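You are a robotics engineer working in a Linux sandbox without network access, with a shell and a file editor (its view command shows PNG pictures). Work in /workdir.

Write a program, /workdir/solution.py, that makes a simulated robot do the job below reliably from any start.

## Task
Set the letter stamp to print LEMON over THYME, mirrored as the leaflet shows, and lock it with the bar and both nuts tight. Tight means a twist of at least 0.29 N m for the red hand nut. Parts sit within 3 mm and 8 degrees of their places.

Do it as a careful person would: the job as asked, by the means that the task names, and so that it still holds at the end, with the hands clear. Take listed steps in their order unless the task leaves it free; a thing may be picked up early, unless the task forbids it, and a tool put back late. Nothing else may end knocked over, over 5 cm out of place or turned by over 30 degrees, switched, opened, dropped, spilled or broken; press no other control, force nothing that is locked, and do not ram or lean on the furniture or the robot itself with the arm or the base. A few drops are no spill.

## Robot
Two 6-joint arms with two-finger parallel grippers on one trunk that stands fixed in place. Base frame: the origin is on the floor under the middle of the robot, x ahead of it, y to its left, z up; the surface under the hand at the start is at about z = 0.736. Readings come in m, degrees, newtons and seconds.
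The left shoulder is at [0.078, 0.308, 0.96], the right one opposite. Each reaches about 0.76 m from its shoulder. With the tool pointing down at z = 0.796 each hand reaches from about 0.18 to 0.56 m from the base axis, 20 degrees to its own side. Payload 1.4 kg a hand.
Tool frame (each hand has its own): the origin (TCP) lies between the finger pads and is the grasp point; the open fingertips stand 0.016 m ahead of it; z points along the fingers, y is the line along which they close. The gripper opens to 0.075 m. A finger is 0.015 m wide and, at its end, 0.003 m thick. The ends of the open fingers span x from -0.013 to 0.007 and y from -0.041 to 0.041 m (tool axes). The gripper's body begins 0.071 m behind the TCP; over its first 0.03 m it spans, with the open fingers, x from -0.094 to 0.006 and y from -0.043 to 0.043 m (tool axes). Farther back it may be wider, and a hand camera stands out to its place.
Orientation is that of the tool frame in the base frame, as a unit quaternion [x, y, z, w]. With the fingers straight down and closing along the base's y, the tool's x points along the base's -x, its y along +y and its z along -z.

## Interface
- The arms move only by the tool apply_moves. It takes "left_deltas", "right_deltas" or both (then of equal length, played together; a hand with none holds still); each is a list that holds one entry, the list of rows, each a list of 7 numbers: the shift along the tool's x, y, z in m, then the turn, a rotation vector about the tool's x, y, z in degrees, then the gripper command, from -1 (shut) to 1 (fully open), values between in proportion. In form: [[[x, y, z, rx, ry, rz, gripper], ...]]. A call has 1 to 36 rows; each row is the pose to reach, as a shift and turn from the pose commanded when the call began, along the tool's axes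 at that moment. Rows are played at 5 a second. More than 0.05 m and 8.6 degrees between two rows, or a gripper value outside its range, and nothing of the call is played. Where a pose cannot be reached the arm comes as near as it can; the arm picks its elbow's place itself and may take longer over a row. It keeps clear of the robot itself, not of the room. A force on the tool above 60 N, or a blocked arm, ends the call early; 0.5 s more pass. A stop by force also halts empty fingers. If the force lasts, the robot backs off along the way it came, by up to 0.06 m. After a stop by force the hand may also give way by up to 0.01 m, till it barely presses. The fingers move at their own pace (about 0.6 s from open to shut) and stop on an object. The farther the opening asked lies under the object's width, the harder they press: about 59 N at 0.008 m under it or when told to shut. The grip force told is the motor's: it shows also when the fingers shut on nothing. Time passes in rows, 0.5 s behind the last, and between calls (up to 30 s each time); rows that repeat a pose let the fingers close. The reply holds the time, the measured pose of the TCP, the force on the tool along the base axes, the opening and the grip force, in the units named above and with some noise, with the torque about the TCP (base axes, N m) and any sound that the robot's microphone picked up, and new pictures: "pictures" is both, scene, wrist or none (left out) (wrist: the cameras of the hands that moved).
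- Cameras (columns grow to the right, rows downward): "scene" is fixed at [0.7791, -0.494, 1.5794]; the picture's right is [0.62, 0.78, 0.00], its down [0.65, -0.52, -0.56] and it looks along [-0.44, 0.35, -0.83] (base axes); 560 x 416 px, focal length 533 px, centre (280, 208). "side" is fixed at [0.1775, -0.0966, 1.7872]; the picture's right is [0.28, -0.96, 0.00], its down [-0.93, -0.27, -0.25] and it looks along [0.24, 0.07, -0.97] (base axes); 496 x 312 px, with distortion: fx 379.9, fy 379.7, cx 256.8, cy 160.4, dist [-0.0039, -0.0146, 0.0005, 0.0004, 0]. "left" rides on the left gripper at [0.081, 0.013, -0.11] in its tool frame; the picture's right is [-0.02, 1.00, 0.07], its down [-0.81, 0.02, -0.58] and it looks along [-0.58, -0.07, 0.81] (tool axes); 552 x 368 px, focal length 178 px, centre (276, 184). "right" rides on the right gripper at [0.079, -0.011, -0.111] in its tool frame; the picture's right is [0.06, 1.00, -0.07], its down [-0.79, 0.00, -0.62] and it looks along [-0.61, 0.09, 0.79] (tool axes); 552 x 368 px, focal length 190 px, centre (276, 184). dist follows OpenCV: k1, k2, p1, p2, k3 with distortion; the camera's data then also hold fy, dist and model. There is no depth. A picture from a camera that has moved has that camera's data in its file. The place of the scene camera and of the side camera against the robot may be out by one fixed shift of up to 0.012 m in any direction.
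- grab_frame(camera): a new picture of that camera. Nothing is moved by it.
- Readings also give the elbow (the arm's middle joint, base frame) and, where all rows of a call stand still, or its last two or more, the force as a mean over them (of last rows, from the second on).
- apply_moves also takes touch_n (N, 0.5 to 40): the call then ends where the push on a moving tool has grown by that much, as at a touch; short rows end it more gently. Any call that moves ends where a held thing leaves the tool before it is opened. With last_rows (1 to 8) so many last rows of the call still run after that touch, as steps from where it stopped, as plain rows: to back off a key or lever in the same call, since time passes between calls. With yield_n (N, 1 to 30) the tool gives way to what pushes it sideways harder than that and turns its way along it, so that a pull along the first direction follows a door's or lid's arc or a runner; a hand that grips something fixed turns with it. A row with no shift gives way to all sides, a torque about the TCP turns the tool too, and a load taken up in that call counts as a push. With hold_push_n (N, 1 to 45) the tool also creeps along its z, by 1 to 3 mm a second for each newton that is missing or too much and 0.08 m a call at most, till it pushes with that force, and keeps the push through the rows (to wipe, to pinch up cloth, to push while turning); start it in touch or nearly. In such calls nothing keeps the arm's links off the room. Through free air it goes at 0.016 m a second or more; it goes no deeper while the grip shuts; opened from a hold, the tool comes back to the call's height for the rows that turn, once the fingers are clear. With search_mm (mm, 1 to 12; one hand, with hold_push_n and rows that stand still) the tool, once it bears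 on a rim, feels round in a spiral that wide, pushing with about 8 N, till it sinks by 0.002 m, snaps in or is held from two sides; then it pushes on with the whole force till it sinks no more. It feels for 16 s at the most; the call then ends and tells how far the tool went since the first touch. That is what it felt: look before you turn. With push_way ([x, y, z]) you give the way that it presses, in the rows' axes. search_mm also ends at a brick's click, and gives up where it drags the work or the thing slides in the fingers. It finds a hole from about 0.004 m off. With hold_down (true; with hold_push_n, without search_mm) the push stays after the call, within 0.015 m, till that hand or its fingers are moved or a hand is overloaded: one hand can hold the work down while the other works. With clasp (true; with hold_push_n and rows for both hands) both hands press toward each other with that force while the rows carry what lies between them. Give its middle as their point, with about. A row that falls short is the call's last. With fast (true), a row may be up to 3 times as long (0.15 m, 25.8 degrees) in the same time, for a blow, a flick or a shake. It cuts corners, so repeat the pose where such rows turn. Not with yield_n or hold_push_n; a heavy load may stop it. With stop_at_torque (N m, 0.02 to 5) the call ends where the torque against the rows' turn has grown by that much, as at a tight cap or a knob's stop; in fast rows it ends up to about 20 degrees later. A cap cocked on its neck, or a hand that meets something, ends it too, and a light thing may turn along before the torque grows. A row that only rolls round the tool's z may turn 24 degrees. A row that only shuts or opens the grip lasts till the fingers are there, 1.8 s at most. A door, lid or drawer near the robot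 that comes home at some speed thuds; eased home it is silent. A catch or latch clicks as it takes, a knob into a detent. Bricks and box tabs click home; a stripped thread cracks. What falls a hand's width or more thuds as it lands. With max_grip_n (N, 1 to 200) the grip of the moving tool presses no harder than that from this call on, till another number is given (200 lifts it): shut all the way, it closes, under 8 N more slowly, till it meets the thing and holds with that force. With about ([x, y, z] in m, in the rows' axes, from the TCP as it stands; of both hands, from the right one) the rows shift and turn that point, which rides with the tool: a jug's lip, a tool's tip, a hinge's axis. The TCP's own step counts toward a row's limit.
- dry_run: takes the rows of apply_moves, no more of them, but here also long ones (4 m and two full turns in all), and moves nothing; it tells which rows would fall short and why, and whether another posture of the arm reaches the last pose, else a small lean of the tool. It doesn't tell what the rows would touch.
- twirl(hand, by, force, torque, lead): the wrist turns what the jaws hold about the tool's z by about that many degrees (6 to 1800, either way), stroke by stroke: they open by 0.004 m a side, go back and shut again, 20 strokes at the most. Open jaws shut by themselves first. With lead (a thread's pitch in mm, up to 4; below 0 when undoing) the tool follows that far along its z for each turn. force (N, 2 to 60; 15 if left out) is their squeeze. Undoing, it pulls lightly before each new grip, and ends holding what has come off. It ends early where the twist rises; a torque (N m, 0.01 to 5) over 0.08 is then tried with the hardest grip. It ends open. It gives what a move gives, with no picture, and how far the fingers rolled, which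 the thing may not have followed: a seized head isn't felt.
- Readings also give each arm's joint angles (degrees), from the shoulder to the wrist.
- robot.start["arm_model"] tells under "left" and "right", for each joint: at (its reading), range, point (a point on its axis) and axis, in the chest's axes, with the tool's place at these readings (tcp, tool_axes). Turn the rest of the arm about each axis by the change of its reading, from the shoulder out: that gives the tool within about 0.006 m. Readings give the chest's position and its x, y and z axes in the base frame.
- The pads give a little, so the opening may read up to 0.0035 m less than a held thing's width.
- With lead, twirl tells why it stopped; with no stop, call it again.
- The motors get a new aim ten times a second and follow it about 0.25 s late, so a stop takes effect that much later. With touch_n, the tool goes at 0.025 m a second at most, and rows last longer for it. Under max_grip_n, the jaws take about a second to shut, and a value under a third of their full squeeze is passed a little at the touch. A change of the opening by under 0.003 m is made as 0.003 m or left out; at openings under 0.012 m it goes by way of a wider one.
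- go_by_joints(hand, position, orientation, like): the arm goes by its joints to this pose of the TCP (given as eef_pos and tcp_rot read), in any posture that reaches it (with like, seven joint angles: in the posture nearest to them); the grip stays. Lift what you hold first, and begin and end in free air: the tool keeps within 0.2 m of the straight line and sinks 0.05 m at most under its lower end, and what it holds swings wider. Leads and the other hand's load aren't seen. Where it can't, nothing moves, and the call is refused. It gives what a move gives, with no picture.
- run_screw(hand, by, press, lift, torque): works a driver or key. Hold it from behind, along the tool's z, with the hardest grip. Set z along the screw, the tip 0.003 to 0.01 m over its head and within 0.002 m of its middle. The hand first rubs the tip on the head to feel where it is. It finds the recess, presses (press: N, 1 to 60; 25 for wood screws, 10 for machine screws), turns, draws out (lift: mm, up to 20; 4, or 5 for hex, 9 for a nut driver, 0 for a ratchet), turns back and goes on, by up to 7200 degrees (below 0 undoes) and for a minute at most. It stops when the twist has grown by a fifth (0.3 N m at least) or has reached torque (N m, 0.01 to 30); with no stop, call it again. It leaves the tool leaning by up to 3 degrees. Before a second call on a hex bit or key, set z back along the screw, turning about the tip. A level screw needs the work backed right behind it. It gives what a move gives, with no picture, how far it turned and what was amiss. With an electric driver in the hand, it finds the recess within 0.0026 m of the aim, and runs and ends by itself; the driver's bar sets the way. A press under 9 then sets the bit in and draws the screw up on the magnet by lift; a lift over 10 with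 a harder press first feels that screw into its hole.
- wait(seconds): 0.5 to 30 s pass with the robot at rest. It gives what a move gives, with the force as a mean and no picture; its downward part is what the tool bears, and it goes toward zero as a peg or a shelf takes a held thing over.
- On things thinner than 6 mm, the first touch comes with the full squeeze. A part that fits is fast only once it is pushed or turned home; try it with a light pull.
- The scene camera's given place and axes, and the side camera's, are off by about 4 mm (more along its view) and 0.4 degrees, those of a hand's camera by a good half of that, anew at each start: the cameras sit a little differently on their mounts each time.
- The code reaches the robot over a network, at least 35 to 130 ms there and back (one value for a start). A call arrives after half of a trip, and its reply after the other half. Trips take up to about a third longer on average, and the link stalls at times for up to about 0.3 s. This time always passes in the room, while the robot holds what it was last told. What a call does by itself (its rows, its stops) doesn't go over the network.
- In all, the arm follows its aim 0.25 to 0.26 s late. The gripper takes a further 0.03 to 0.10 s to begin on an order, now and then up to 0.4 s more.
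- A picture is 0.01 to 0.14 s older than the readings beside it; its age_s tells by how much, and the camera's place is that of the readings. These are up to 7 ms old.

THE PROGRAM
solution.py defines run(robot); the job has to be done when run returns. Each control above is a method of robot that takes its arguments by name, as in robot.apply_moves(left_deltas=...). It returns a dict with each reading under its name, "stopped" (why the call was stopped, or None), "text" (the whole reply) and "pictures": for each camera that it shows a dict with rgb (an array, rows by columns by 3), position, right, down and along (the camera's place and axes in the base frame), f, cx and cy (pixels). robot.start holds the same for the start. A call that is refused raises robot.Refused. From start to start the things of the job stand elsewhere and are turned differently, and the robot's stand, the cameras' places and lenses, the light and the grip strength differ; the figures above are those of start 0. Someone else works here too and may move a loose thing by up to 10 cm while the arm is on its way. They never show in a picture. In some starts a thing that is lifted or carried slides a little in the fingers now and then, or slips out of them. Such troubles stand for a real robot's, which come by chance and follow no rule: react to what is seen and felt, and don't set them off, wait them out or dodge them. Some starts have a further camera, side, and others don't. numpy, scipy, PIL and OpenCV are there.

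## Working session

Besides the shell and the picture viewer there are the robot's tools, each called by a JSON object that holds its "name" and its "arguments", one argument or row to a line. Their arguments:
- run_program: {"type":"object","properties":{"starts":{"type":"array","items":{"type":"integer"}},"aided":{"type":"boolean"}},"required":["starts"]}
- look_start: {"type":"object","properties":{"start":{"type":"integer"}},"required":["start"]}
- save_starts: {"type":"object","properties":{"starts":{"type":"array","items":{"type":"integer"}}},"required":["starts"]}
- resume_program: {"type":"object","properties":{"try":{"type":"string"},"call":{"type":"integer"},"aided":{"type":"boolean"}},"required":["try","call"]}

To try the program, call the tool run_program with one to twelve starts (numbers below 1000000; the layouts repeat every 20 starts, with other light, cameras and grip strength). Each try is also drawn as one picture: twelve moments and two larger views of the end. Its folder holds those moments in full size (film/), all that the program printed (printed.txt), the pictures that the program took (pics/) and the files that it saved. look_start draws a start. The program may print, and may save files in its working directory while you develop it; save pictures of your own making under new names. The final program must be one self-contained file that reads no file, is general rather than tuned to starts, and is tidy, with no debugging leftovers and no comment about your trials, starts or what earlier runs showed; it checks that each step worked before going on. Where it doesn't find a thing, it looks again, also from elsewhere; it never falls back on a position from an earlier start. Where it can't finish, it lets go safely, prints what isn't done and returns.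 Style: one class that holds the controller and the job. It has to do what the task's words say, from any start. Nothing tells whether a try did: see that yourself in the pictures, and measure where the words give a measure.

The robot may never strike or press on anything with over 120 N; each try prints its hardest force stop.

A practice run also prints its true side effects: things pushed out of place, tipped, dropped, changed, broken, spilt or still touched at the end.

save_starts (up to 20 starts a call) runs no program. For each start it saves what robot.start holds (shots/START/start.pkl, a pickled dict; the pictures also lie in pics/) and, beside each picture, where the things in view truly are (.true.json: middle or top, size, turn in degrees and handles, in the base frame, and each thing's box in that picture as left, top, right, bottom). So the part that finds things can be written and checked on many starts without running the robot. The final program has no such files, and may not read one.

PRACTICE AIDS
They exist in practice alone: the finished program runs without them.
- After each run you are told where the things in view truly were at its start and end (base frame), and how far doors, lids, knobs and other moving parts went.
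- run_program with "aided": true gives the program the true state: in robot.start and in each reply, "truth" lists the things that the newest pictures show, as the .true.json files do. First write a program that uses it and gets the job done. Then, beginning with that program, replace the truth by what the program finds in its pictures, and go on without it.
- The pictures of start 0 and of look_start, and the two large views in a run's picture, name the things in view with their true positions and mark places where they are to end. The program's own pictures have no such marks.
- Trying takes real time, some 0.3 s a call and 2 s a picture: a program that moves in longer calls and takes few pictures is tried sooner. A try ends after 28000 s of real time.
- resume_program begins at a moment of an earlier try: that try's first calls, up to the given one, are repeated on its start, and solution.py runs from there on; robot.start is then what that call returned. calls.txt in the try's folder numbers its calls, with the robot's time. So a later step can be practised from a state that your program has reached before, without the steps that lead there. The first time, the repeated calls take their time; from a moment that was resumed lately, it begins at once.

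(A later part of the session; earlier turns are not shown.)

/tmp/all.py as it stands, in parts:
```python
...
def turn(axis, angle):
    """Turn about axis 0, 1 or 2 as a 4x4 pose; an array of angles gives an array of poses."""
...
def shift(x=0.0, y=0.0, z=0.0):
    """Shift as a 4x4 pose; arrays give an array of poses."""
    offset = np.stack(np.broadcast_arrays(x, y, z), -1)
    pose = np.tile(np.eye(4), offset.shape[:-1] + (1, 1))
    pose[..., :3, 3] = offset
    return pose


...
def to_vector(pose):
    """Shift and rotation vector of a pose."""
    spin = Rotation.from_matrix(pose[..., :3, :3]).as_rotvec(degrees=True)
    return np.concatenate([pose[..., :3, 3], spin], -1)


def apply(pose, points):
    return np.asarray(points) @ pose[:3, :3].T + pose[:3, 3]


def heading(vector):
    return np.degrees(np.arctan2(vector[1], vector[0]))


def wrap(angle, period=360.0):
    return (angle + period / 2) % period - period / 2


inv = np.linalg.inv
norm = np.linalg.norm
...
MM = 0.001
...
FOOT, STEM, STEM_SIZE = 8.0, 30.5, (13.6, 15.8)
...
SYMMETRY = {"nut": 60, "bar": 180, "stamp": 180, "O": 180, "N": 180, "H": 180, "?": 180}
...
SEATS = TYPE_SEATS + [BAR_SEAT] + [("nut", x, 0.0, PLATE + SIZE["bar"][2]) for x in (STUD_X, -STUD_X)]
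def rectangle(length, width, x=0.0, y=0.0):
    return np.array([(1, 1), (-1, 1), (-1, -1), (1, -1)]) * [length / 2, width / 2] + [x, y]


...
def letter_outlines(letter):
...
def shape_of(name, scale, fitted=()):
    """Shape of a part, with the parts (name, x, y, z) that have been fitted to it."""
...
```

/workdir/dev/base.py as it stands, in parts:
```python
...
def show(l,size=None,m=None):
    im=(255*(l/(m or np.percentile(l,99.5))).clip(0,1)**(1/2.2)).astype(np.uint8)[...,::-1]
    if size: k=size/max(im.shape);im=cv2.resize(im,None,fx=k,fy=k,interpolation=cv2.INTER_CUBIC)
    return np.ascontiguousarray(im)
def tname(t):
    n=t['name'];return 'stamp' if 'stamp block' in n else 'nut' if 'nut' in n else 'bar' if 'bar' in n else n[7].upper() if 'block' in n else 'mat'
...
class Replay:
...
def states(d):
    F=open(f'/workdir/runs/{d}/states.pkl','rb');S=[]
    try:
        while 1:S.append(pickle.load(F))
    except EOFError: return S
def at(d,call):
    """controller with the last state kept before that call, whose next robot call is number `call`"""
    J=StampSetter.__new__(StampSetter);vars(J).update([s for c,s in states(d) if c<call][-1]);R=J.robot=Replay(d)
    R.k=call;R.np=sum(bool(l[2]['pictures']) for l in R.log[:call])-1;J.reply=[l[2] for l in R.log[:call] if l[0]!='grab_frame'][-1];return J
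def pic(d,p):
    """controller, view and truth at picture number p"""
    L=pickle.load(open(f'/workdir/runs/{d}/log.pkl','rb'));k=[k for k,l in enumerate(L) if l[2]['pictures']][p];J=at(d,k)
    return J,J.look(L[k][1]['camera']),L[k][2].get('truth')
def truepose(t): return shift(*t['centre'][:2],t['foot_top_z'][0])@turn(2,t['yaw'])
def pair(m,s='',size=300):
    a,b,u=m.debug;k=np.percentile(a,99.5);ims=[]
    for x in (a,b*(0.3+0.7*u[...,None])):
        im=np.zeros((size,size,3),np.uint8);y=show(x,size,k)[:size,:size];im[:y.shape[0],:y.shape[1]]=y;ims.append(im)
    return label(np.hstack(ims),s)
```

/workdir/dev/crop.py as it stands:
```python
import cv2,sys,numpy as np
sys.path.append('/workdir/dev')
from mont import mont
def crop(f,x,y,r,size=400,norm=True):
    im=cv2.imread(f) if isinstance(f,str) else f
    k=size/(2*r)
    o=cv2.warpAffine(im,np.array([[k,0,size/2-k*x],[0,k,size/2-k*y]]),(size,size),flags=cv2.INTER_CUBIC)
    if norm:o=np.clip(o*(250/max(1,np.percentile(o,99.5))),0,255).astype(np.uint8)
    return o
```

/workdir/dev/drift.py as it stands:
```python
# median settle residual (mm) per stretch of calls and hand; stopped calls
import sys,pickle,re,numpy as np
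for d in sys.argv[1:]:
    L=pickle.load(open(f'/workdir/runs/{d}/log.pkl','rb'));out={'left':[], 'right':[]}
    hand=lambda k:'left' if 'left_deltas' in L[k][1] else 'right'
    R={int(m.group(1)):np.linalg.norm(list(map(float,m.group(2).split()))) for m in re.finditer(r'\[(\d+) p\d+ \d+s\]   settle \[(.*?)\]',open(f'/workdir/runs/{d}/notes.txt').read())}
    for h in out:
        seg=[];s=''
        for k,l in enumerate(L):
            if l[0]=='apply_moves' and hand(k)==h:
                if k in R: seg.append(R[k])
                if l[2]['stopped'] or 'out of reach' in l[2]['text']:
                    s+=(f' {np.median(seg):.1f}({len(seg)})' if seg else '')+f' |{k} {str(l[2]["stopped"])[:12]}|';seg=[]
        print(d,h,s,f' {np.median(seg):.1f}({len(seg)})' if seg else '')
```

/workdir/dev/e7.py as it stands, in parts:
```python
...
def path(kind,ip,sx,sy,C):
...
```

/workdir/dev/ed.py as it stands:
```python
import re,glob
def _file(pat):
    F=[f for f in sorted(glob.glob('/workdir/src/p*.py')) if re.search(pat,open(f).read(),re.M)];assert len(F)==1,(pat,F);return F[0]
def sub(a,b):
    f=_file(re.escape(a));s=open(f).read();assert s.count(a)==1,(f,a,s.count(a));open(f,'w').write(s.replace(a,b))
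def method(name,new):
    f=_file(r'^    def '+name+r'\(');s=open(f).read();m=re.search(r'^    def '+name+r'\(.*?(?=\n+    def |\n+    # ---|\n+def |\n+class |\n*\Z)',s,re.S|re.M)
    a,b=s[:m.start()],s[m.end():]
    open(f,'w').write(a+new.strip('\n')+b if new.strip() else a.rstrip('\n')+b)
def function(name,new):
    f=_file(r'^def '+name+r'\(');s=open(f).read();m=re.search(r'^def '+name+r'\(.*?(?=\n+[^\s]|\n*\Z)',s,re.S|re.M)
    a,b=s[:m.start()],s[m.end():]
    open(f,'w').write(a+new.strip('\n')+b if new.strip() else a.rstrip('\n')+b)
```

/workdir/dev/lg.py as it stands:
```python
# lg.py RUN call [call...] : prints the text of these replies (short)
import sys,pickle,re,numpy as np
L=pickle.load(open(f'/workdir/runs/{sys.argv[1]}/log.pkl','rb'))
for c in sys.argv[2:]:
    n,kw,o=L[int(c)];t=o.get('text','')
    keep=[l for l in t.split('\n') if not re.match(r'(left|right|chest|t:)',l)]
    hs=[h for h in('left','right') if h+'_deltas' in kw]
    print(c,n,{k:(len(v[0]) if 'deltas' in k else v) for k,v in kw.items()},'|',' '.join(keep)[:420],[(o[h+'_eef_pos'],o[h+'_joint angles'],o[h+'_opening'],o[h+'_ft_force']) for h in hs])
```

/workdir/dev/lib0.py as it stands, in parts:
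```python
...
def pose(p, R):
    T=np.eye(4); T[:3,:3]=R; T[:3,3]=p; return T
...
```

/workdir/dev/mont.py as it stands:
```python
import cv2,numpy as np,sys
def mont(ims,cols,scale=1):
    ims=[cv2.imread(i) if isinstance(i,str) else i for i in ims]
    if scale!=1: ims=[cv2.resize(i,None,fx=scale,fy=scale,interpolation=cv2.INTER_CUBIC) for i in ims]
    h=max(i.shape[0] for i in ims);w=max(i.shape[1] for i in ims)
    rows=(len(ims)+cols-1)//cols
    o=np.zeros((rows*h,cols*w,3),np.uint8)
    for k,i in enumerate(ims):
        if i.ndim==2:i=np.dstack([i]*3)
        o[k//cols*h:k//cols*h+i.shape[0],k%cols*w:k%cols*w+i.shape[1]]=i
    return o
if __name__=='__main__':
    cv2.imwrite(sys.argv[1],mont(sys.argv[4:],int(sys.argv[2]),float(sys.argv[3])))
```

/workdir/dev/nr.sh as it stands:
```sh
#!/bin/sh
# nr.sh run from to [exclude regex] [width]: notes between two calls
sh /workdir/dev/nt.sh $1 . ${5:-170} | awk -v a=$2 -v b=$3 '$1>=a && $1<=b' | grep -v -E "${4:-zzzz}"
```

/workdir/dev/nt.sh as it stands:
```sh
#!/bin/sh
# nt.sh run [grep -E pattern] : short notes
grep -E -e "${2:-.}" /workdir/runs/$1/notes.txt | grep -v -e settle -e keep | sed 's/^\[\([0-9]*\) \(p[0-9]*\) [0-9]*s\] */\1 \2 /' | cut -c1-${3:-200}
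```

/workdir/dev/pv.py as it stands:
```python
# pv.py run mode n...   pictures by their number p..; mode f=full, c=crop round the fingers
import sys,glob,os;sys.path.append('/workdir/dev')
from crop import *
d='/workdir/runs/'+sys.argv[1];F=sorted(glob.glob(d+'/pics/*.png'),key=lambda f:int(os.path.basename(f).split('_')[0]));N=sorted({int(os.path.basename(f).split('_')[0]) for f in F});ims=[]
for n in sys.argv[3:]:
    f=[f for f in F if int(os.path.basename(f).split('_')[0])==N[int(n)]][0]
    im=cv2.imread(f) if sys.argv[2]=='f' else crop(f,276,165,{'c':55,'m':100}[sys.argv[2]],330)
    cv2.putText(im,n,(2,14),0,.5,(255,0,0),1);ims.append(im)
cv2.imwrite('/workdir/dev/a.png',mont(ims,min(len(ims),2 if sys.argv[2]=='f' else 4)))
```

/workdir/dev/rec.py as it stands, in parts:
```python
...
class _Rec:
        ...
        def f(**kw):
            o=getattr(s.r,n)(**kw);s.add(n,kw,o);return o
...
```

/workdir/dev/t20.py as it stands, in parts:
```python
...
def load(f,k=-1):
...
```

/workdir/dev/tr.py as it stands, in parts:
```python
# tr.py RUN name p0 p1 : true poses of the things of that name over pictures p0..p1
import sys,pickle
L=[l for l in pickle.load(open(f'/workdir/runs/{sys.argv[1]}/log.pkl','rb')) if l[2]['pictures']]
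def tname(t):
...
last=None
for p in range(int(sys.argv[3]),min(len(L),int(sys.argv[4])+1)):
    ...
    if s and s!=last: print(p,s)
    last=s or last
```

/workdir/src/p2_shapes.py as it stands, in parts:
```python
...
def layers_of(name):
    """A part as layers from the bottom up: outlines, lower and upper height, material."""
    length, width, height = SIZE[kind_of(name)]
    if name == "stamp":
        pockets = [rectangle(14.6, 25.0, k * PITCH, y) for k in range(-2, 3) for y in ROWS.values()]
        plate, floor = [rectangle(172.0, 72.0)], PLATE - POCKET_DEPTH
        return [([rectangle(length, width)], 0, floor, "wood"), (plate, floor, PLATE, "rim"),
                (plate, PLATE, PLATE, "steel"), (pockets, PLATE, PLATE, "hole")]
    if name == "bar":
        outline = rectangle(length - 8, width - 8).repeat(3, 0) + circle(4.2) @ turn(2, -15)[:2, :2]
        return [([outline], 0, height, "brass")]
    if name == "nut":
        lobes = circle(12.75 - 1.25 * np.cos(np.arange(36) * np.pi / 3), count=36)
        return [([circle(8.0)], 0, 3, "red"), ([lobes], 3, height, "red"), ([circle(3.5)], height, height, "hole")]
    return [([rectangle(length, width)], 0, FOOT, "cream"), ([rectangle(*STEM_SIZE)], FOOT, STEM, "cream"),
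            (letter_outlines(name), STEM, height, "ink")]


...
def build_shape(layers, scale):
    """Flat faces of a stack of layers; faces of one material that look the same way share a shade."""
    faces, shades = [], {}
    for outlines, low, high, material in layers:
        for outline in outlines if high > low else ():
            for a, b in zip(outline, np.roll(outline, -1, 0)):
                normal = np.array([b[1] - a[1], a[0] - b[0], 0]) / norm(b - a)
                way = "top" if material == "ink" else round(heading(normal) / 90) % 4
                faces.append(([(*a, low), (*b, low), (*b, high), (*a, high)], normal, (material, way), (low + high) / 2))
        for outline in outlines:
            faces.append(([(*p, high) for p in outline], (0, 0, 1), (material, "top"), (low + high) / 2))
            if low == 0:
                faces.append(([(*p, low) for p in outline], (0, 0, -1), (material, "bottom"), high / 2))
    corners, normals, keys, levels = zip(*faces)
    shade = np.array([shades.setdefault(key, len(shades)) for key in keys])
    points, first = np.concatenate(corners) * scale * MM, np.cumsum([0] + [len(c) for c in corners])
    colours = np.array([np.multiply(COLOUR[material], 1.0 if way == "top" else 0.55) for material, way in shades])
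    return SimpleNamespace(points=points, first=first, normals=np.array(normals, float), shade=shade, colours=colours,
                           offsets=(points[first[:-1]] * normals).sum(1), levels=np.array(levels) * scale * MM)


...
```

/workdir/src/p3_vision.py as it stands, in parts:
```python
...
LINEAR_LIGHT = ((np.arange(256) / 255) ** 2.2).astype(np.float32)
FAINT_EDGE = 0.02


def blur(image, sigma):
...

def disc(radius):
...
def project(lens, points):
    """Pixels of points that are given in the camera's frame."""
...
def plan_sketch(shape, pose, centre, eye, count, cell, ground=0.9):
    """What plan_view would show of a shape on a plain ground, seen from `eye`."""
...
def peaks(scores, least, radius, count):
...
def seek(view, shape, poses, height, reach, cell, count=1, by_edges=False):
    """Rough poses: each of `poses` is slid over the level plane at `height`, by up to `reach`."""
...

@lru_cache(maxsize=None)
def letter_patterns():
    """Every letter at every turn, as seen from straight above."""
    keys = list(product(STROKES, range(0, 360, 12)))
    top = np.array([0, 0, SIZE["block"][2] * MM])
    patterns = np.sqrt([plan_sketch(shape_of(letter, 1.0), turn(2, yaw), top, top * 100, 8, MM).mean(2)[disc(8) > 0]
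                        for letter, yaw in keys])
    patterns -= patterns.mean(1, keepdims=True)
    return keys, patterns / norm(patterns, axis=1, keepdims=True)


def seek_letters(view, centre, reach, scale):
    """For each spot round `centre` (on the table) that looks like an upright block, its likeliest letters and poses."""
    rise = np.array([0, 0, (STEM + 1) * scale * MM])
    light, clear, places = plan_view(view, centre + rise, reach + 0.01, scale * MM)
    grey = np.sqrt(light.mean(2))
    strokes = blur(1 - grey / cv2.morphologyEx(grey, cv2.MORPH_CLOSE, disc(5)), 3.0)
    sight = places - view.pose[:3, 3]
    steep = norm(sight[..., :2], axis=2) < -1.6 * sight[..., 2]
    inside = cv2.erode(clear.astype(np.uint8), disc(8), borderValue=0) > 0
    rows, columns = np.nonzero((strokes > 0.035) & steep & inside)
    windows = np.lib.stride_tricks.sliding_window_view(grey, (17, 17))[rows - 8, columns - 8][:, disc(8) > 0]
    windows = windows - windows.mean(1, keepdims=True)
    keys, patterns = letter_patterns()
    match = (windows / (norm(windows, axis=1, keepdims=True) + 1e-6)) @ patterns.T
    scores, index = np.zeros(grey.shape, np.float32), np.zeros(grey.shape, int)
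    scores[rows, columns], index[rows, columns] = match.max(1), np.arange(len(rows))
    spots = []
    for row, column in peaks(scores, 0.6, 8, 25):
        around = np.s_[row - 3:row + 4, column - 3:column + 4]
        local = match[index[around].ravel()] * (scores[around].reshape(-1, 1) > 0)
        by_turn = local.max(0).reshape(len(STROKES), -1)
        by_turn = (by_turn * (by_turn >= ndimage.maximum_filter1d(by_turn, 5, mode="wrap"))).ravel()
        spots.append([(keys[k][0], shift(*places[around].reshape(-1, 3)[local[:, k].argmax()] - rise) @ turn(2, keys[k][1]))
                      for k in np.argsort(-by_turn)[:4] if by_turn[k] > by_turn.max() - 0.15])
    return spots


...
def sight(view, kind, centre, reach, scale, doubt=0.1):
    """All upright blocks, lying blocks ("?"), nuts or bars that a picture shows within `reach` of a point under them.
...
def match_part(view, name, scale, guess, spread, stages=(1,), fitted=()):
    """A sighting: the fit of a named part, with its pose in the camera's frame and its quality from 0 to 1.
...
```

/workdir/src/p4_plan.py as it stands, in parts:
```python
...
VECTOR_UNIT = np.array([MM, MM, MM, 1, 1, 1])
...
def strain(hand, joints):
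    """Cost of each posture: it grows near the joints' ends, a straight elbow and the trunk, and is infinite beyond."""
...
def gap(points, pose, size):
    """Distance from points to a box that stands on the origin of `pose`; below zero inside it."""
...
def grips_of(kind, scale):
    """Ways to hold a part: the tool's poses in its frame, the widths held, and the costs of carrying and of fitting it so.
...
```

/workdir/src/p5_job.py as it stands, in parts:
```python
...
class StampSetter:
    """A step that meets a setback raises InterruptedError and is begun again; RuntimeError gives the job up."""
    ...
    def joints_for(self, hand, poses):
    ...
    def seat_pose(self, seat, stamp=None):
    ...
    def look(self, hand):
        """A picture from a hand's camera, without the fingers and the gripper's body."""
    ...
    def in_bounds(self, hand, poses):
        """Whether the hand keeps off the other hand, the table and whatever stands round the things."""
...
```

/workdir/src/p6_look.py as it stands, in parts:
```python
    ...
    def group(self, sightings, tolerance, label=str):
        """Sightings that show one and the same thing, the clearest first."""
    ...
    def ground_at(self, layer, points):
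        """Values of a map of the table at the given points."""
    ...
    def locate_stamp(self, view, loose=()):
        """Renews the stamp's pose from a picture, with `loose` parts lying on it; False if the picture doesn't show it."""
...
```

```bash
cd /workdir && sh dev/nr.sh 040_start5 608 618 "zzz" 130; echo; sh dev/nr.sh 040_start18 228 262 "confirm|touch" 130; echo; sh dev/nr.sh 040_start19 66 80 "zzz" 130; echo;  sh dev/nr.sh 040_start16 215 240 "confirm|touch" 130; sh dev/nt.sh 040_start16 things 400
```

```text
611 p173 stamp [0.61 0.61] 1 [-0.04 0.23 1.2 0.84 -0.27 -0.08]
611 p173 FITTED [nut 72 0 40] true [0.2, 0.9, 6.3] yaw 137 tilt 0
612 p174 stamp [0.61 0.61] 1 [-0.01 0.01 1.2 0.84 -0.27 0.01]
612 p174 letter not read None
614 p175 stamp [0.68 0.68] 1 [-2.5 0.12 0.86 -0.24 0.46 0.34]
614 p175 letter not read 0
616 p176 stamp [0.64 0.64] 0.98 [-0.15 0.32 1.7 -0.62 0.63 -0.02]
616 p176 letter not read 70
618 p177 stamp [0.65 0.65] 1 [3.3 -1.1 -0.22 -0.67 0.31 0.1]
618 p177 letter not read -70
618 p177 SETBACK the nut has come off

234 p76 grip 14 14.68 55.7 [1.2 0 -0.62]
236 p77 load 0.73 [1.8 0.01 0.19 0 -0.02 0] 0.93 0.66
238 p78 load 0.4 [-0.12 -0.23 0.14 -0 -0.01 0] 0.94 0.49
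238 p78 stamp [0.72 0.72] 0.85 [0.27 2.1 -0.16 0.23 -0.74 -0.06]
242 p79 stamp [0.4 0.58] 0.8 [11.2 -8.3 -3.3 0.27 -0.22 -0.18]
245 p79 insert 1 -5.44 [-0.66 -0.48 -5.6 -0 0.25 0.09] [-8.7 -2.8 0.6] attempt 0
251 p80 stamp [0.56 0.56] 0.99 [0.55 -2.7 -0.72 0.02 -0.43 0.14]
251 p80 letter not read None
253 p81 stamp [0.63 0.63] 0.99 [-0.4 -0.7 0.79 -0.32 -0.36 0.37]
253 p81 letter not read 0
255 p82 stamp [0.63 0.63] 0.95 [-0.75 -0.61 2.9 -0.08 0.01 -0.38]
255 p82 letter not read 70
257 p83 stamp [0.62 0.62] 1 [0.15 -1.4 2.1 -0.1 -0.78 0.2]
257 p83 letter not read -70
259 p84 stamp [0.58 0.58] 0.87 [3.7 3.1 0.04 -0.13 -0.85 -0.13]
262 p84 SETBACK a part was not in its seat
262 p84 DROPPED N

68 p35 near L 0.02 []
70 p36 near E 0.02 [[E 0.5]]
70 p36 at (-5,0,-2;2)
72 p37 near T 0.02 [[T 0.53]]
72 p37 at (-1,1,-2;-0)
74 p38 near O 0.02 []
76 p39 near A 0.02 [[A 0.76]]
76 p39 at (-1,-2,-6;0)
78 p40 near R 0.02 [[R 0.49]]
78 p40 at (-2,0,-2;1)
80 p41 near ? 0.02 []

218 p71 insert -1 8.65 [1.3 3 5.9 0.69 -0.19 -0.04] [0.7 1.5 16] attempt 0
221 p72 load 0.83 [0.01 -0.01 0.04 0 -0.01 0] 0.76 0.49
221 p72 stamp [0.77 0.77] 0.9 [-0.47 0.13 0.47 0.01 0.44 -0.2]
225 p73 stamp [0.67 0.67] 0.88 [0.55 0.74 0.57 -0.19 -0.35 -0.04]
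228 p73 insert 1 0.77 [-1.6 1.2 -0.47 0.51 0.25 0.03] [5.7 3.9 6.3] attempt 1
234 p74 stamp [0.75 0.75] 0.97 [-1.2 0.97 0.16 -0.16 0.35 0.01]
234 p74 FITTED [M 0 17 24] true [0.4, 0.5, 0.8] yaw 0 tilt 0
237 p75 near M 0.02 [[M 0.83]]
237 p75 at (-8,-3,2;-0)
240 p76 near Y 0.02 [[Y 0.74]]
240 p76 at (-8,-1,2;0)
65 p34 things stamp:3.01(-7,-2,-6;-0) bar:2.25(-4,-3,9;-1) nut:1.82(-5,-4,5;0) M:1.39(-8,-3,5;-1) L:1.36(-7,-2,-1;-1) E:1.11(-6,-2,-0;1) H:1.11(-8,-2,-1;-0) T:0.91(-5,-1,4;-0) N:0.87(-7,-2,-3;-0) A:0.81(-7,-1,-1;-1) E:0.64(-7,-2,2;-1) nut:0.64(-7,-2,2;0) M:0.56(-7,-1,-1;0) Y:0.52(-8,-2,5;1) ?:0.11(FALSE) bar:0.05(FALSE) A:0.04(!R -5,-2,1;5) ?:0.00(!O -5,-2,-2;30) 42
```

```bash
cd /workdir && cat > dev/t55.py <<'E'
# t55.py run:p:letter ... why a block is not sighted
exec(open('/workdir/dev/base.py').read())
ims=[]
for a in sys.argv[1:]:
    d,p,n=a.split(':');J,v,T=pic(d,int(p))
    ray=v.pose[:3,:3]@[0,-.3,1];c0=v.pose[:3,3]+ray*(J.table-v.pose[2,3])/ray[2]
    t=min([t for t in T if tname(t)==n],key=lambda t:norm(c0[:2]-t['centre'][:2]));c=np.array([*t['centre'][:2],0]);c[2]=J.table+J.ground_at(J.ground.mats,c)*.004
    spots=seek_letters(v,c,.02,J.scale);print(a,'dist',round(norm(c-v.pose[:3,3]),2),[[x[0] for x in s] for s in spots])
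    g=[x[1] for s in spots for x in s if x[0]==n] or [shift(*c)@turn(2,t['yaw'])]
    for sp in ((6,6,.2,.1,.1,10),(6,6,4,2,2,10)):
        m=match_part(v,n,J.scale,g[0],sp);print('   ',np.array([m.quality,m.score,m.detail,m.outline,m.strokes]),m.tint,to_vector(inv(g[0])@m.pose)/VECTOR_UNIT)
        ims.append(pair(m,a[4:],130))
cv2.imwrite('/workdir/dev/a.png',mont(ims,4))
E
python3 - <<'E'
import pickle,numpy as np
L=pickle.load(open('/workdir/runs/040_start16/log.pkl','rb'));K=[l[2] for l in L if l[2]['pictures']]
for p in range(75,130):
    c=list(K[p]['pictures'].values())[0];q=np.array([.495,.229,.76])-c['position']
    if np.linalg.norm(q)<.2 and np.linalg.norm(q[:2])<.06: print(p,end=' ')
E
python3 dev/t55.py 040_start19:38:O 040_start19:35:L 040_start19:36:E 040_start19:40:R
```

```text
79 86 91 040_start19:38:O dist 0.19 [['L', 'E', 'L'], ['L', 'T', 'A', 'Y'], ['L', 'E'], ['L'], ['L', 'T']]
    [0.78 0.87 0.9  0.85 0.85] [ 0.22 -0.21] [ 1.36  1.77  0.05 -0.06 -0.01 -0.41]
    [0.58 0.65 0.9  0.77 0.88] [ 0.21 -0.23] [ 1.46  0.4   2.07 -2.95 -0.34 -0.32]
040_start19:35:L dist 0.21 [['L', 'T'], ['A', 'Y', 'A', 'T'], ['E', 'L', 'T', 'M'], ['L', 'T', 'E']]
    [0.15 0.17 0.88 0.36 0.72] [ 0.25 -0.26] [-0.29  0.09  0.    0.    0.   -0.43]
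    [0.15 0.17 0.89 0.35 0.72] [ 0.25 -0.26] [-0.45  0.43  0.81  0.54  0.22  0.15]
040_start19:36:E dist 0.19 [['E', 'A'], ['L'], ['L', 'T'], ['T', 'Y', 'L'], ['A', 'A', 'R', 'M'], ['L', 'E']]
    [0.51 0.67 0.77 0.38 0.71] [ 0.32 -0.38] [ 0.07  0.   -0.05  0.01  0.01 -1.91]
    [0.62 0.73 0.84 0.36 0.81] [ 0.32 -0.38] [ 0.13 -2.78 -7.24  0.25  2.6  -3.78]
040_start19:40:R dist 0.19 [['R', 'E'], ['L'], ['L'], ['L', 'E'], ['L', 'T'], ['T'], ['L', 'T'], ['L', 'T']]
    [0.5  0.72 0.7  0.92 0.78] [ 0.22 -0.25] [-0.1   0.41 -0.02  0.03  0.    4.99]
    [0.49 0.69 0.71 0.89 0.8 ] [ 0.22 -0.25] [ 0.14  0.86 -3.25  1.11  0.2   5.18]
```

View /workdir/dev/a.png

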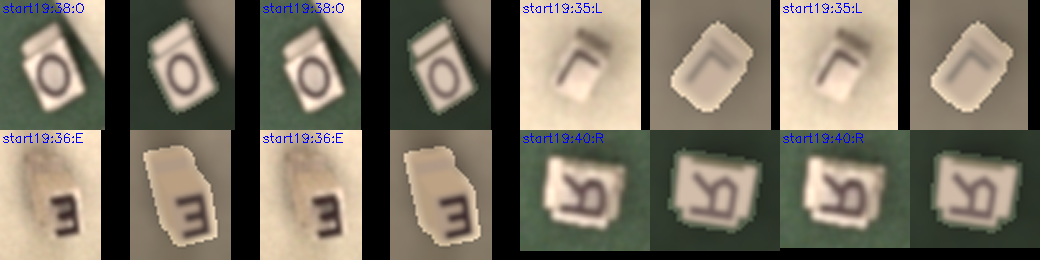

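```bash
cd /workdir && cat > dev/mkbench.py <<'E'
exec(open('/workdir/dev/base.py').read())
import re
out=[]
for d in sorted(glob.glob('/workdir/runs/038_*')+glob.glob('/workdir/runs/040_*')+glob.glob('/workdir/runs/032_*')):
    d=os.path.basename(d);R=Replay(d);L=R.log;K=[k for k,l in enumerate(L) if l[2]['pictures']];SS=states(d)
    P=sorted({(int(m.group(1)),m.group(2)=='?') for m in re.finditer(r'\[\d+ p(\d+) \d+s\]   near (.) ',open(R.d+'/notes.txt').read())})
    P=[p for p,q in P if not q][:25]+[p for p,q in P if q][:12]
    for p in P:
        J=StampSetter.__new__(StampSetter);vars(J).update([s for c,s in SS if c<K[p]][-1]);J.robot=R;R.k=K[p];R.np=p-1;J.reply=[l[2] for l in L[:K[p]] if l[0]!='grab_frame'][-1]
        if J.ground is None: continue
        v=J.look(L[K[p]][1]['camera']);T=L[K[p]][2].get('truth')
        ray=v.pose[:3,:3]@[0,-.3,1];c=v.pose[:3,3]+ray*(J.table-v.pose[2,3])/ray[2];c=(c+[*v.pose[:2,3],J.table])/2
        out.append(dict(d=d,p=p,f=f'{R.d}/pics/{R.N[p]:03d}_{v.hand}.png',lens=v.lens,pose=v.pose,clear=np.packbits(v.clear),T=T,c=c,scale=J.scale))
pickle.dump(out,open('/workdir/dev/bench.pkl','wb'));print(len(out))
E
python3 dev/mkbench.py
cat > dev/bench.py <<'E'
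exec(open('/workdir/dev/base.py').read())
from multiprocessing import Pool
B=pickle.load(open('/workdir/dev/bench.pkl','rb'))
def bview(b):
    l=blur(LINEAR_LIGHT[cv2.imread(b['f'])[...,::-1]],.7);return SimpleNamespace(light=l,lens=b['lens'],pose=b['pose'],clear=np.unpackbits(b['clear']).reshape(l.shape[:2]))
def targets(b,v):
    o=[]
    for t in b['T']:
        c=np.array([*t['centre'][:2],b['c'][2]+.03]);u=project(v.lens,apply(inv(v.pose),c)).astype(int)
        if len(tname(t))==1 and t['tilt']<20 and abs(c-b['c'])[:2].max()<.04 and t['centre'][2]<b['c'][2]+.034 and (u>16).all() and v.clear[u[1]-16:u[1]+17,u[0]-16:u[0]+17].all(): o.append(t)
    return o
def right(t,name,pose): return tname(t)==name and norm(pose[:2,3]-t['centre'][:2])<.02 and abs(wrap(heading(pose[:,0])-t['yaw'],SYMMETRY.get(name,360)))<(40 if name=='O' else 25)
def proposals(b):
    v=bview(b);S=seek_letters(v,b['c'],.055,b['scale'])
    return [(b['d'][2:],b['p'],tname(t),min([k for s in S for k,x in enumerate(s) if right(t,*x)],default=9)) for t in targets(b,v)],len(S)
def sights(b):
    v=bview(b);S=sight(v,'block',b['c'],.055,b['scale']);st=[t for t in b['T'] if tname(t)=='stamp']
    good=[(b['d'],b['p'],tname(t),max([s.quality for s in S if right(t,s.name,s.pose)],default=0)) for t in targets(b,v)]
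    bad=[(b['d'],b['p'],s.name,round(s.quality,2),[tname(t) for t in b['T'] if norm(s.pose[:2,3]-t['centre'][:2])<.02]) for s in S if not any(right(t,s.name,s.pose) for t in b['T']) and not any(gap(s.pose[:3,3],truepose(t),np.array(t['size']))<.015 for t in st)]
    return good,bad
if __name__=='__main__':
    t0=time.time()
    with Pool(2) as P:
        if sys.argv[1]=='p':
            R=P.map(proposals,B);A=sum([r[0] for r in R],[]);print(len(A),Counter(a[3] for a in A),'spots',sum(r[1] for r in R));print([a for a in A if a[3]>2])
        else:
            R=P.map(sights,B);A=sum([r[0] for r in R],[]);F=sum([r[1] for r in R],[]);print(len(A),np.percentile([a[3] for a in A],[2,5,10,50]));print(*[f'{a[0]}:{a[1]}:{a[2]}' for a in A if a[3]==0]);print(len(F),*[f'{f[0][2:]}:{f[1]}:{f[2]}{f[3]:.2f}{f[4]}' for f in sorted(F,key=lambda f:-f[3])[:14]])
    print(round(time.time()-t0),'s')
E
python3 dev/bench.py p; python3 dev/bench.py s
```

```text
422
294 Counter({0: 269, 9: 18, 1: 7}) spots 5178
[('2_start1', 62, 'O', 9), ('2_start5', 66, 'H', 9), ('2_start7', 104, 'E', 9), ('2_start7', 111, 'E', 9), ('8_start11', 71, 'O', 9), ('8_start11', 148, 'E', 9), ('8_start11', 149, 'E', 9), ('8_start12', 46, 'L', 9), ('8_start12', 122, 'Y', 9), ('8_start14', 35, 'A', 9), ('8_start14', 95, 'R', 9), ('0_start16', 148, 'R', 9), ('0_start16', 244, 'O', 9), ('0_start16', 245, 'O', 9), ('0_start16', 86, 'O', 9), ('0_start18', 85, 'M', 9), ('0_start18', 85, 'O', 9), ('0_start19', 38, 'O', 9)]
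3 s
294 [0.   0.   0.42 0.67]
032_start1:62:O 032_start5:66:H 032_start7:104:E 032_start7:111:E 038_start10:54:E 038_start11:71:O 038_start11:148:E 038_start11:149:E 038_start12:46:L 038_start12:122:Y 038_start14:35:A 038_start14:95:R 038_start15:48:L 040_start16:148:R 040_start16:244:O 040_start16:245:O 040_start16:86:O 040_start18:85:M 040_start18:85:O 040_start18:86:O 040_start19:35:L 040_start19:38:O 040_start19:92:L 040_start19:139:L 040_start19:140:L
15 2_start5:66:H0.80[] 8_start12:122:Y0.80[] 8_start11:147:A0.75[] 2_start4:127:R0.74[] 0_start17:117:R0.72[] 8_start12:46:L0.70[] 2_start3:91:R0.64[] 2_start6:70:M0.56['H'] 8_start11:149:E0.55[] 2_start3:151:R0.54[] 8_start11:148:E0.47[] 2_start4:129:Y0.46[] 0_start18:91:L0.42[] 2_start6:164:L0.40[]
79 s
```

```bash
cd /workdir && sed -i "s/norm(pose\[:2,3\]-t\['centre'\]\[:2\])<.02 and abs/norm(pose[:2,3]-t['centre'][:2])<.032 and abs/" dev/bench.py && python3 - <<'E'
exec(open('dev/ed.py').read())
sub("""    grey = np.sqrt(light.mean(2))
    strokes = blur(1 - grey / cv2.morphologyEx(grey, cv2.MORPH_CLOSE, disc(5)), 3.0)
""","""    grey = inking(light)
""")
sub("(strokes > 0.035) & steep","(blur(grey, 3.0) > 0.035) & steep")
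sub("""    patterns = np.sqrt([plan_sketch(shape_of(letter, 1.0), turn(2, yaw), top, top * 100, 8, MM).mean(2)[disc(8) > 0]
                        for letter, yaw in keys])
""","""    patterns = -np.sqrt([plan_sketch(shape_of(letter, 1.0), turn(2, yaw), top, top * 100, 8, MM).mean(2)[disc(8) > 0]
                         for letter, yaw in keys])
""")
sub('''@lru_cache(maxsize=None)
def letter_patterns():''','''def inking(light):
    """How much darker each cell of a plan view is than its surroundings; wide dark areas don't count."""
    grey = np.sqrt(light.mean(2))
    return 1 - grey / cv2.morphologyEx(grey, cv2.MORPH_CLOSE, disc(RR))


@lru_cache(maxsize=None)
def letter_patterns():''')
sub("FAINT_EDGE = 0.02\n","FAINT_EDGE = 0.02\nRR = int(__import__('os').environ.get('RR', 5))\n")
E
for r in 3 4 5 7; do RR=$r python3 dev/bench.py p; done
```

```text
294 Counter({0: 283, 1: 7, 9: 3, 3: 1}) spots 3741
[('8_start14', 95, 'R', 9), ('8_start9', 65, 'R', 3), ('0_start14', 37, 'R', 9), ('0_start18', 85, 'M', 9)]
3 s
294 Counter({0: 285, 1: 4, 9: 4, 2: 1}) spots 4571
[('8_start14', 95, 'R', 9), ('0_start14', 37, 'R', 9), ('0_start18', 85, 'M', 9), ('0_start18', 85, 'O', 9)]
3 s
294 Counter({0: 285, 1: 4, 9: 3, 2: 2}) spots 5206
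[('8_start11', 71, 'O', 9), ('0_start14', 37, 'R', 9), ('0_start18', 85, 'O', 9)]
3 s
294 Counter({0: 284, 1: 5, 2: 2, 9: 2, 3: 1}) spots 6085
[('8_start11', 71, 'O', 9), ('0_start14', 37, 'R', 3), ('0_start18', 85, 'O', 9)]
4 s
```

```bash
cd /workdir && python3 - <<'E'
exec(open('dev/ed.py').read())
sub("RR = int(__import__('os').environ.get('RR', 5))\n","")
sub("disc(RR)","disc(3)")
sub("peaks(scores, 0.6, 8, 25)","peaks(scores, 0.6, 6, 25)")
sub("""    return [([rectangle(length, width)], 0, FOOT, "cream"), ([rectangle(*STEM_SIZE)], FOOT, STEM, "cream"),
            (letter_outlines(name), STEM, height, "ink")]""","""    ledges = [([rectangle(length, width / 2, 0, side * width / 4)], FOOT, FOOT, f"cream {side}") for side in (-1, 1)]
    return [([rectangle(length, width)], 0, FOOT, "cream"), *ledges, ([rectangle(*STEM_SIZE)], FOOT, STEM, "cream"),
            (letter_outlines(name), STEM, height, "ink")]""")
sub("COLOUR[material]","COLOUR[material.split()[0]]")
E
python3 dev/bench.py p; python3 dev/bench.py s
```

```text
294 Counter({0: 282, 1: 7, 9: 4, 3: 1}) spots 4610
[('8_start14', 95, 'R', 9), ('8_start9', 65, 'R', 3), ('0_start14', 37, 'R', 9), ('0_start18', 85, 'M', 9), ('0_start18', 85, 'O', 9)]
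3 s
294 [0.   0.51 0.58 0.75]
038_start10:54:E 038_start14:95:R 038_start15:74:T 040_start14:37:R 040_start18:85:M 040_start18:85:O 040_start18:86:O
9 8_start11:147:A0.76[] 2_start4:127:R0.75[] 2_start3:151:R0.68[] 2_start3:91:R0.63[] 0_start18:91:L0.44[] 2_start4:129:Y0.43[] 0_start16:80:L0.41[] 2_start6:164:L0.40[] 2_start6:163:L0.39[]
94 s
```

```bash
cd /workdir && python3 dev/t55.py 038_start10:54:E 038_start15:74:T; cp dev/a.png /tmp/a1.png; cat > dev/t56.py <<'E'
exec(open('/workdir/dev/base.py').read())
ims=[]
for p in (173,174,175,176,177):
    J,v,T=pic('040_start5',p);seat=SEATS[11]
    J.locate_stamp(v,(seat,));P=J.seat_pose(seat);c=P[:3,3]+[0,0,.005]
    F=seek(v,shape_of('nut',J.scale),shift(*c)@turn(2,np.arange(0,60,15)),c[2]+.013*J.scale,.01,.0015,4)
    for like,g in F[:1]:
        m=match_part(v,'nut',J.scale,g,(6,6,2,1,1,10));print(p,np.array([like,m.quality,m.score,m.outline]),m.tint,(m.pose-P)[:3,3]*1000);ims.append(pair(m,str(p),130))
J,v,T=pic('040_start18',79)
ims.append(cv2.resize(show(v.light)[40:240,130:430],(520,346)))
cv2.imwrite('/workdir/dev/a.png',np.vstack([cv2.imread('/tmp/a1.png'),mont(ims[:4],4),mont(ims[-1:]*2,2)]))
E
python3 dev/t56.py | grep -v stamp
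```

```text
038_start10:54:E dist 0.25 [['L', 'T'], ['L', 'T'], ['T', 'Y', 'A', 'T'], ['R', 'R', 'R', 'O'], ['Y', 'R', 'R', 'T']]
    [-0.02  0.6  -0.04  0.2  -0.06] [ 0.14 -0.46] [-0.66  0.1  -0.   -0.   -0.    1.31]
    [ 0.01  0.59  0.01  0.17 -0.04] [ 0.14 -0.46] [-0.21 -0.38 -0.19 -0.65 -0.97  2.01]
038_start15:74:T dist 0.21 [['L', 'T'], ['T', 'A', 'L', 'Y'], ['T', 'L'], ['T', 'Y']]
    [0.85 0.88 0.97 0.63 0.68] [ 0.11 -0.39] [-0.35  1.17 -0.01  0.02 -0.   -3.96]
    [0.88 0.9  0.97 0.63 0.67] [ 0.11 -0.39] [-0.39  1.72 -0.12  1.4   0.09 -4.44]
173 [0.69 0.76 0.84 0.87] [ 2.45 -2.92] [-0.28 -0.06  5.91]
174 [0.69 0.   0.84 0.87] [ 2.43 -3.07] [-0.28 -0.07  5.94]
175 [0.7  0.48 0.53 0.82] [ 1.58 -0.77] [ 0.56 -0.22  3.93]
176 [0.65 0.44 0.49 0.83] [ 1.46 -0.64] [ 0.45 -0.64  5.65]
177 [0.75 0.48 0.54 0.85] [ 1.67 -0.9 ] [ 0.33 -0.45  4.15]
```

View /workdir/dev/a.png

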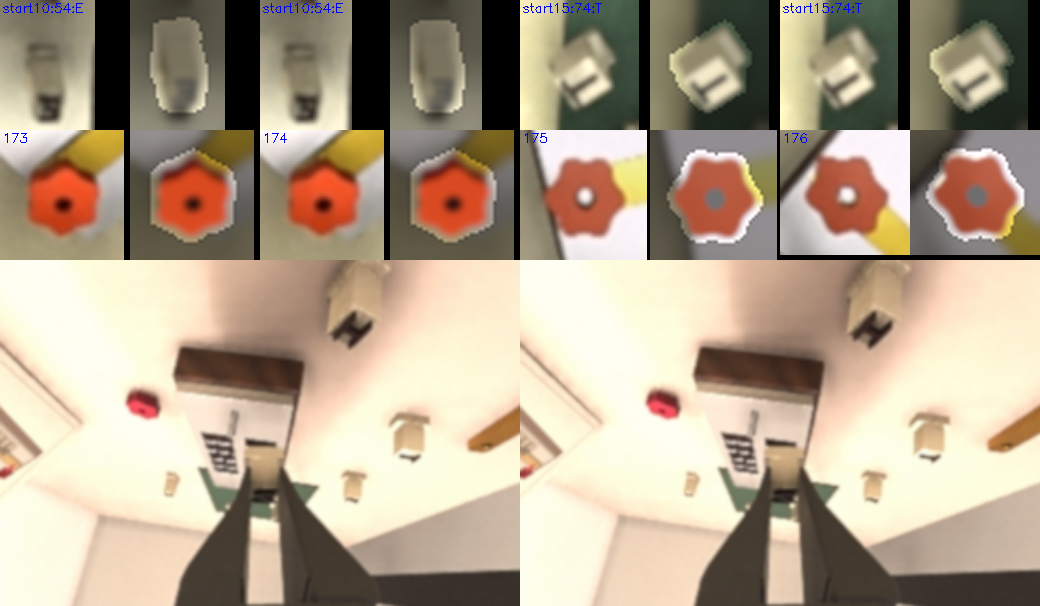

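```bash
cd /workdir && sh dev/nr.sh 040_start18 238 245 "confirm" 130; python3 dev/lg.py 040_start18 237 239 240 241 243 244 245 | cut -c1-200; python3 dev/tr.py 040_start18 stamp,N,O 78 80; grep -E "^\[24[34]" runs/040_start18/notes.txt | cut -c1-220; cat dev/ins.py | head -20
```

```text
238 p78 load 0.4 [-0.12 -0.23 0.14 -0 -0.01 0] 0.94 0.49
238 p78 stamp [0.72 0.72] 0.85 [0.27 2.1 -0.16 0.23 -0.74 -0.06]
240 p78 touch 19.01 pressed 24.01 [-0.6 -4 29.1]
242 p79 stamp [0.4 0.58] 0.8 [11.2 -8.3 -3.3 0.27 -0.22 -0.18]
245 p79 insert 1 -5.44 [-0.66 -0.48 -5.6 -0 0.25 0.09] [-8.7 -2.8 0.6] attempt 0
237 apply_moves {'right_deltas': 8, 'fast': True} |  [([0.4887, -0.0889, 0.8375], [24.9, 47.2, 0.0, 69.6, 55.6, 72.3, -71.1], 0.014, [10.2, 3.9, -1.5])]
239 apply_moves {'right_deltas': 6, 'fast': True} |  [([0.4879, -0.0891, 0.817], [23.9, 47.1, 0.0, 75.0, 49.2, 69.2, -72.6], 0.014, [-0.7, -1.7, 21.7])]
240 apply_moves {'right_deltas': 8, 'fast': True} |  [([0.491, -0.0821, 0.8097], [23.9, 47.8, 0.0, 75.7, 46.5, 67.6, -72.6], 0.014, [-0.6, -4.0, 29.1])]
241 apply_moves {'right_deltas': 12, 'fast': True} |  [([0.4889, -0.1308, 0.8177], [15.2, 36.7, 0.0, 96.3, 30.2, 58.2, -78.2], 0.014, [8.7, 1.6, -1.2])]
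243 apply_moves {'right_deltas': 4, 'fast': True} |  [([0.4945, -0.112, 0.8158], [17.5, 38.5, 0.0, 94.0, 29.0, 59.2, -75.3], 0.014, [-6.4, -2.3, 2.0])]
244 apply_moves {'right_deltas': 36, 'fast': True} |  [([0.4901, -0.1078, 0.8076], [22.7, 48.5, 0.0, 74.2, 51.1, 71.9, -74.2], 0.014, [-9.1, -4.1, 0.8])]
245 apply_moves {'right_deltas': 12, 'fast': True} |  [([0.495, -0.1026, 0.8039], [23.2, 50.5, 0.0, 71.5, 51.9, 72.3, -73.6], 0.014, [-8.7, -2.8, 0.6])]
78 stamp[495,-55,756] -83/0 O[482,-71,771] 97/0 N[487,-79,815] -84/0
79 stamp[504,-41,756] -83/0 O[490,-58,771] 97/0 N[489,-114,802] -83/18
80 stamp[504,-41,756] -83/0 O[490,-58,771] 97/0 N[494,-90,778] -83/0
[243 p79 416s]   settle [-0.74 -0.2 -1.2] dq [2.4 1.7 -2 -1.5 1 2.9] res [-0.01 0.03 0.25 -0.2 -0.05 -0.11] trim [0.05 0.08 -0.61 0.25 0.08 0.03]
# ins.py run... : every insertion with the true offset of the block at the aiming picture
exec(open('/workdir/dev/base.py').read())
import re
rows=[]
for d in sys.argv[1:]:
    L=pickle.load(open(f'/workdir/runs/{d}/log.pkl','rb'));PL=[l for l in L if l[2]['pictures']];S=states(d)
    N=open(f'/workdir/runs/{d}/notes.txt').read().split('\n')
    for i,l in enumerate(N):
        m=re.match(r'\[(\d+) p(\d+) \d+s\] +(\w+) (.*)',l)
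        if not m: continue
        c,p,w,r=int(m[1]),int(m[2]),m[3],m[4]
        if w=='plan': plan=r.split()
        if w=='stamp': st=[float(x) for x in r[r.rindex('[')+1:-1].split()]
        if w=='insert':
            s=[s for k,s in S if k<c][-1];seat=[x for x in SEATS if x not in s['fitted']][0];side=int(r.split()[0]);h=float(r.split()[1])
            T=PL[p][2].get('truth',[]);A=[t for t in T if tname(t)=='stamp'];B=[t for t in T if tname(t)==seat[0] and t['tilt']>5]
            if not A or not B: continue
            y=heading(s['stamp'].pose[:,0]);P=shift(*A[0]['centre'][:2],A[0]['foot_top_z'][0])@turn(2,y+wrap(A[0]['yaw']-y,180))@shift(*np.multiply(seat[1:],A[0]['size'][0]/180))
            want=apply(dipped(s['scale'],side,0,4,5),[0,0,.0165*s['scale']])*1000
            e=apply(inv(P),B[0]['centre'])*1000-want+[st[0],st[1],0]
```

```bash
cd /workdir && python3 dev/lg.py 040_start17 781 783 785 786 788 789 790 791 | cut -c1-330; grep -E "^\[(78[3-9]|790)" runs/040_start17/notes.txt | cut -c1-200; python3 dev/drift.py 040_start17 040_start16 040_start18;  python3 dev/pv.py 040_start17 f 212 214
```

```text
781 apply_moves {'right_deltas': 12, 'fast': True} |  [([0.748, -0.1555, 0.835], [17.4, 69.9, 0.0, 55.8, -3.0, 98.4, -96.3], 0.075, [0.8, 1.5, 2.7])]
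783 apply_moves {'right_deltas': 4, 'fast': True} |  [([0.7479, -0.1552, 0.8559], [17.4, 67.5, 0.0, 55.7, -0.5, 98.4, -96.3], 0.075, [1.1, -0.5, -5.4])]
785 grab_frame {'camera': 'right'} | taken []
786 apply_moves {'right_deltas': 7, 'fast': True} |  [([0.7319, -0.218, 0.7827], [7.9, 82.2, 0.0, 25.1, 26.2, 94.1, 1.5], 0.042, [2.2, 0.1, 0.3])]
788 apply_moves {'right_deltas': 4, 'fast': True} |  [([0.7207, -0.2188, 0.7502], [8.0, 88.3, 0.0, 18.0, 31.2, 94.3, 1.5], 0.0416, [-9.2, -4.1, 33.3])]
789 apply_moves {'right_deltas': 5, 'fast': True} |  [([0.7215, -0.2185, 0.7524], [8.0, 87.7, 0.0, 18.8, 30.7, 94.3, 1.5], 0.0416, [-8.0, -3.4, 31.5])]
790 apply_moves {'right_deltas': 4, 'fast': True} |  [([0.7198, -0.2187, 0.7502], [8.0, 89.2, 0.0, 16.0, 32.6, 94.2, 1.5], 0.0416, [-8.2, -2.9, 32.5])]
791 apply_moves {'right_deltas': 9, 'fast': True} |  [([0.715, -0.2214, 0.8434], [7.8, 86.1, 0.0, 1.6, 48.6, 94.0, 1.3], 0.042, [10.1, 1.2, 5.6])]
[785 p213 1235s]   confirm nut [0.57 0.84] 0.94 0.98 1 [-3.1 -0.36 0.24 -0 -0 0.01]
[786 p213 1237s]   settle [0.36 -0.58 0.47] dq [0.44 12.4 -14 2.3 -0.2 0.78] res [-0.03 -0.75 1.6 -1.2 0.05 -0.12] trim [0.05 -0.15 0.15 -0.09 0.08 -0.05]
[787 p214 1237s]   confirm nut [0.49 0.68] 0.76 -0.09 1 [-4.8 4.1 2.8 -0 0.01 -0.03]
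[788 p214 1239s]   settle [16.2 3.8 16.8] dq [0.22 8.2 -12.9 4.4 0.25 0.08] res [0.12 2.2 -6 -0.47 0.13 0.17] trim [0.05 -0.36 0.5 -0.23 0.08 -0.06]
[789 p214 1240s]   settle [15.5 3.5 14.5] dq [0.12 2.2 -6 -0.47 0.13 0.17] res [0.09 2.6 -6.4 -0.16 0.05 0.07] trim [0.07 -0.15 0.15 -0.32 0.09 -0.04]
[790 p214 1242s]   settle [16.9 3.7 16.8] dq [0.09 2.6 -6.4 -0.16 0.05 0.07] res [0.1 0.2 -1.6 -3.1 0.1 0.02] trim [0.08 0.06 -0.2 -0.35 0.1 -0.04]
[790 p214 1242s] SETBACK the hand was hindered
040_start17 left   1.3(9)
040_start17 right  1.4(125) |793 None| |794 stopped in r| |796 stopped in r| 
040_start16 left   1.0(19)
040_start16 right   1.2(49)
040_start18 left   0.9(4)
040_start18 right   1.2(28)
```

View /workdir/dev/a.png

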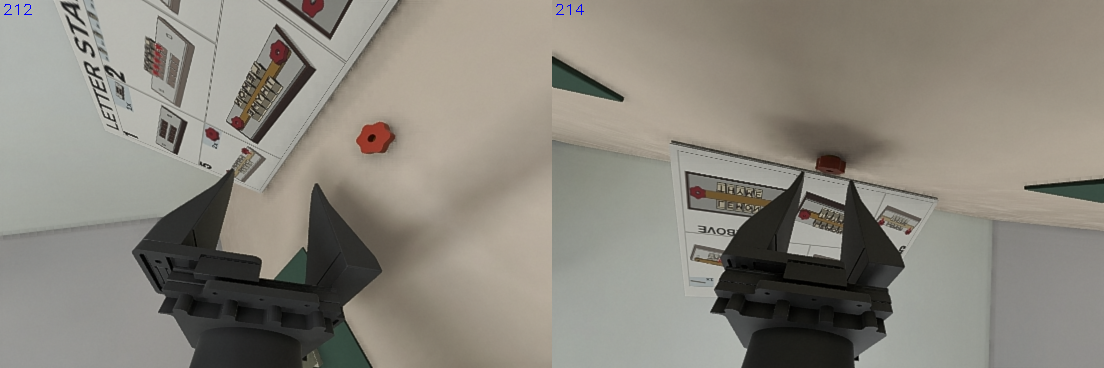

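```bash
cd /workdir && python3 - <<'E'
import json,glob,numpy as np
o=[]
for s in range(20):
    T={}
    for f in glob.glob(f'shots/{s}/pics/*.true.json'):
        j=json.load(open(f));j=j if isinstance(j,list) else j.get('things',j)
        for t in j: T[t['name'],tuple(t['centre'])]=t
    o+=[(round(float(np.hypot(t['centre'][0]-.06,abs(t['centre'][1])-.3)),3),s,t['name'][-9:]) for t in T.values() if 'mat' not in t['name'] and 'leaf' not in t['name']]
print(sorted(o)[::-1][:14])
E
cat > dev/t57.py <<'E'
exec(open('/workdir/dev/base.py').read())
J=at('040_start14',84);th=[t for t in J.things if t.name=='?' and t.checked][0];print(th.pose,J.limits,J.table)
G=grips_of('block',J.scale)
for T in turn(2,[0,180]):
    P=th.pose@T@G.poses;k=P[:,2,2]<-.55
    q=J.joints_for('left',P[k]);print(np.c_[np.nonzero(k)[0],q,strain('left',q),J.in_bounds('left',P[k])].round(0)[(abs(q[:,5])<130)&(q[:,2]>14)])
    break
E
python3 dev/t57.py; sh dev/nr.sh 040_start16 524 548 zzz 130; python3 dev/pv.py 040_start16 f 204 206
```

```text
[(0.689, 17, ' hand nut'), (0.677, 12, ' hand nut'), (0.669, 2, 'r o block'), (0.658, 3, ' hand nut'), (0.656, 4, 'r e block'), (0.649, 12, 'r y block'), (0.647, 6, 'r t block'), (0.643, 12, 'r h block'), (0.642, 11, 'r m block'), (0.642, 6, 'r l block'), (0.641, 9, 'r o block'), (0.641, 3, 'r m block'), (0.639, 1, 'r m block'), (0.636, 13, 'r y block')]
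[[-0.   -0.67  0.74  0.64]
 [-0.    0.74  0.67  0.25]
 [-1.    0.   -0.    0.75]
 [ 0.    0.    0.    1.  ]] (np.float64(0.6760446887399247), np.float64(-0.606), np.float64(0.354)) 0.7453806306508604
[]
524 p202 near ? 0.02 []
527 p203 near ? 0.02 []
529 p204 near ? 0.02 []
529 p204 plan ? right cost 11.05 take 5.92 grip 23 slack 0 tilt 50 [0.52 -0.23]
532 p205 confirm ? [0.63] 0.7 0.65 1 [-0.37 -0.02 0.19 -0.01 -0.26 -0.04]
534 p206 confirm ? [0.47] 0.53 0.32 1 [0.04 0.01 -0.04 -0 -0.12 -0.05]
537 p206 touch 3.58 pressed 8.58 [-5.5 -26.5 37.5]
539 p207 confirm ? [0.25] 0.28 0.41 0.99 [0.32 -0.31 0.48 -0 -0.03 -0.02]
542 p207 grip 0 13.09 45.7 [-0.73 0 -0.01]
543 p207 SETBACK the grip missed
547 p208 near ? 0.02 [[? 0.65]]
547 p208 at (FALSE)
547 p208 plan ? right cost 12.44 take 2.6 grip 19 slack 0 tilt 10 [0.33 0.07]
```

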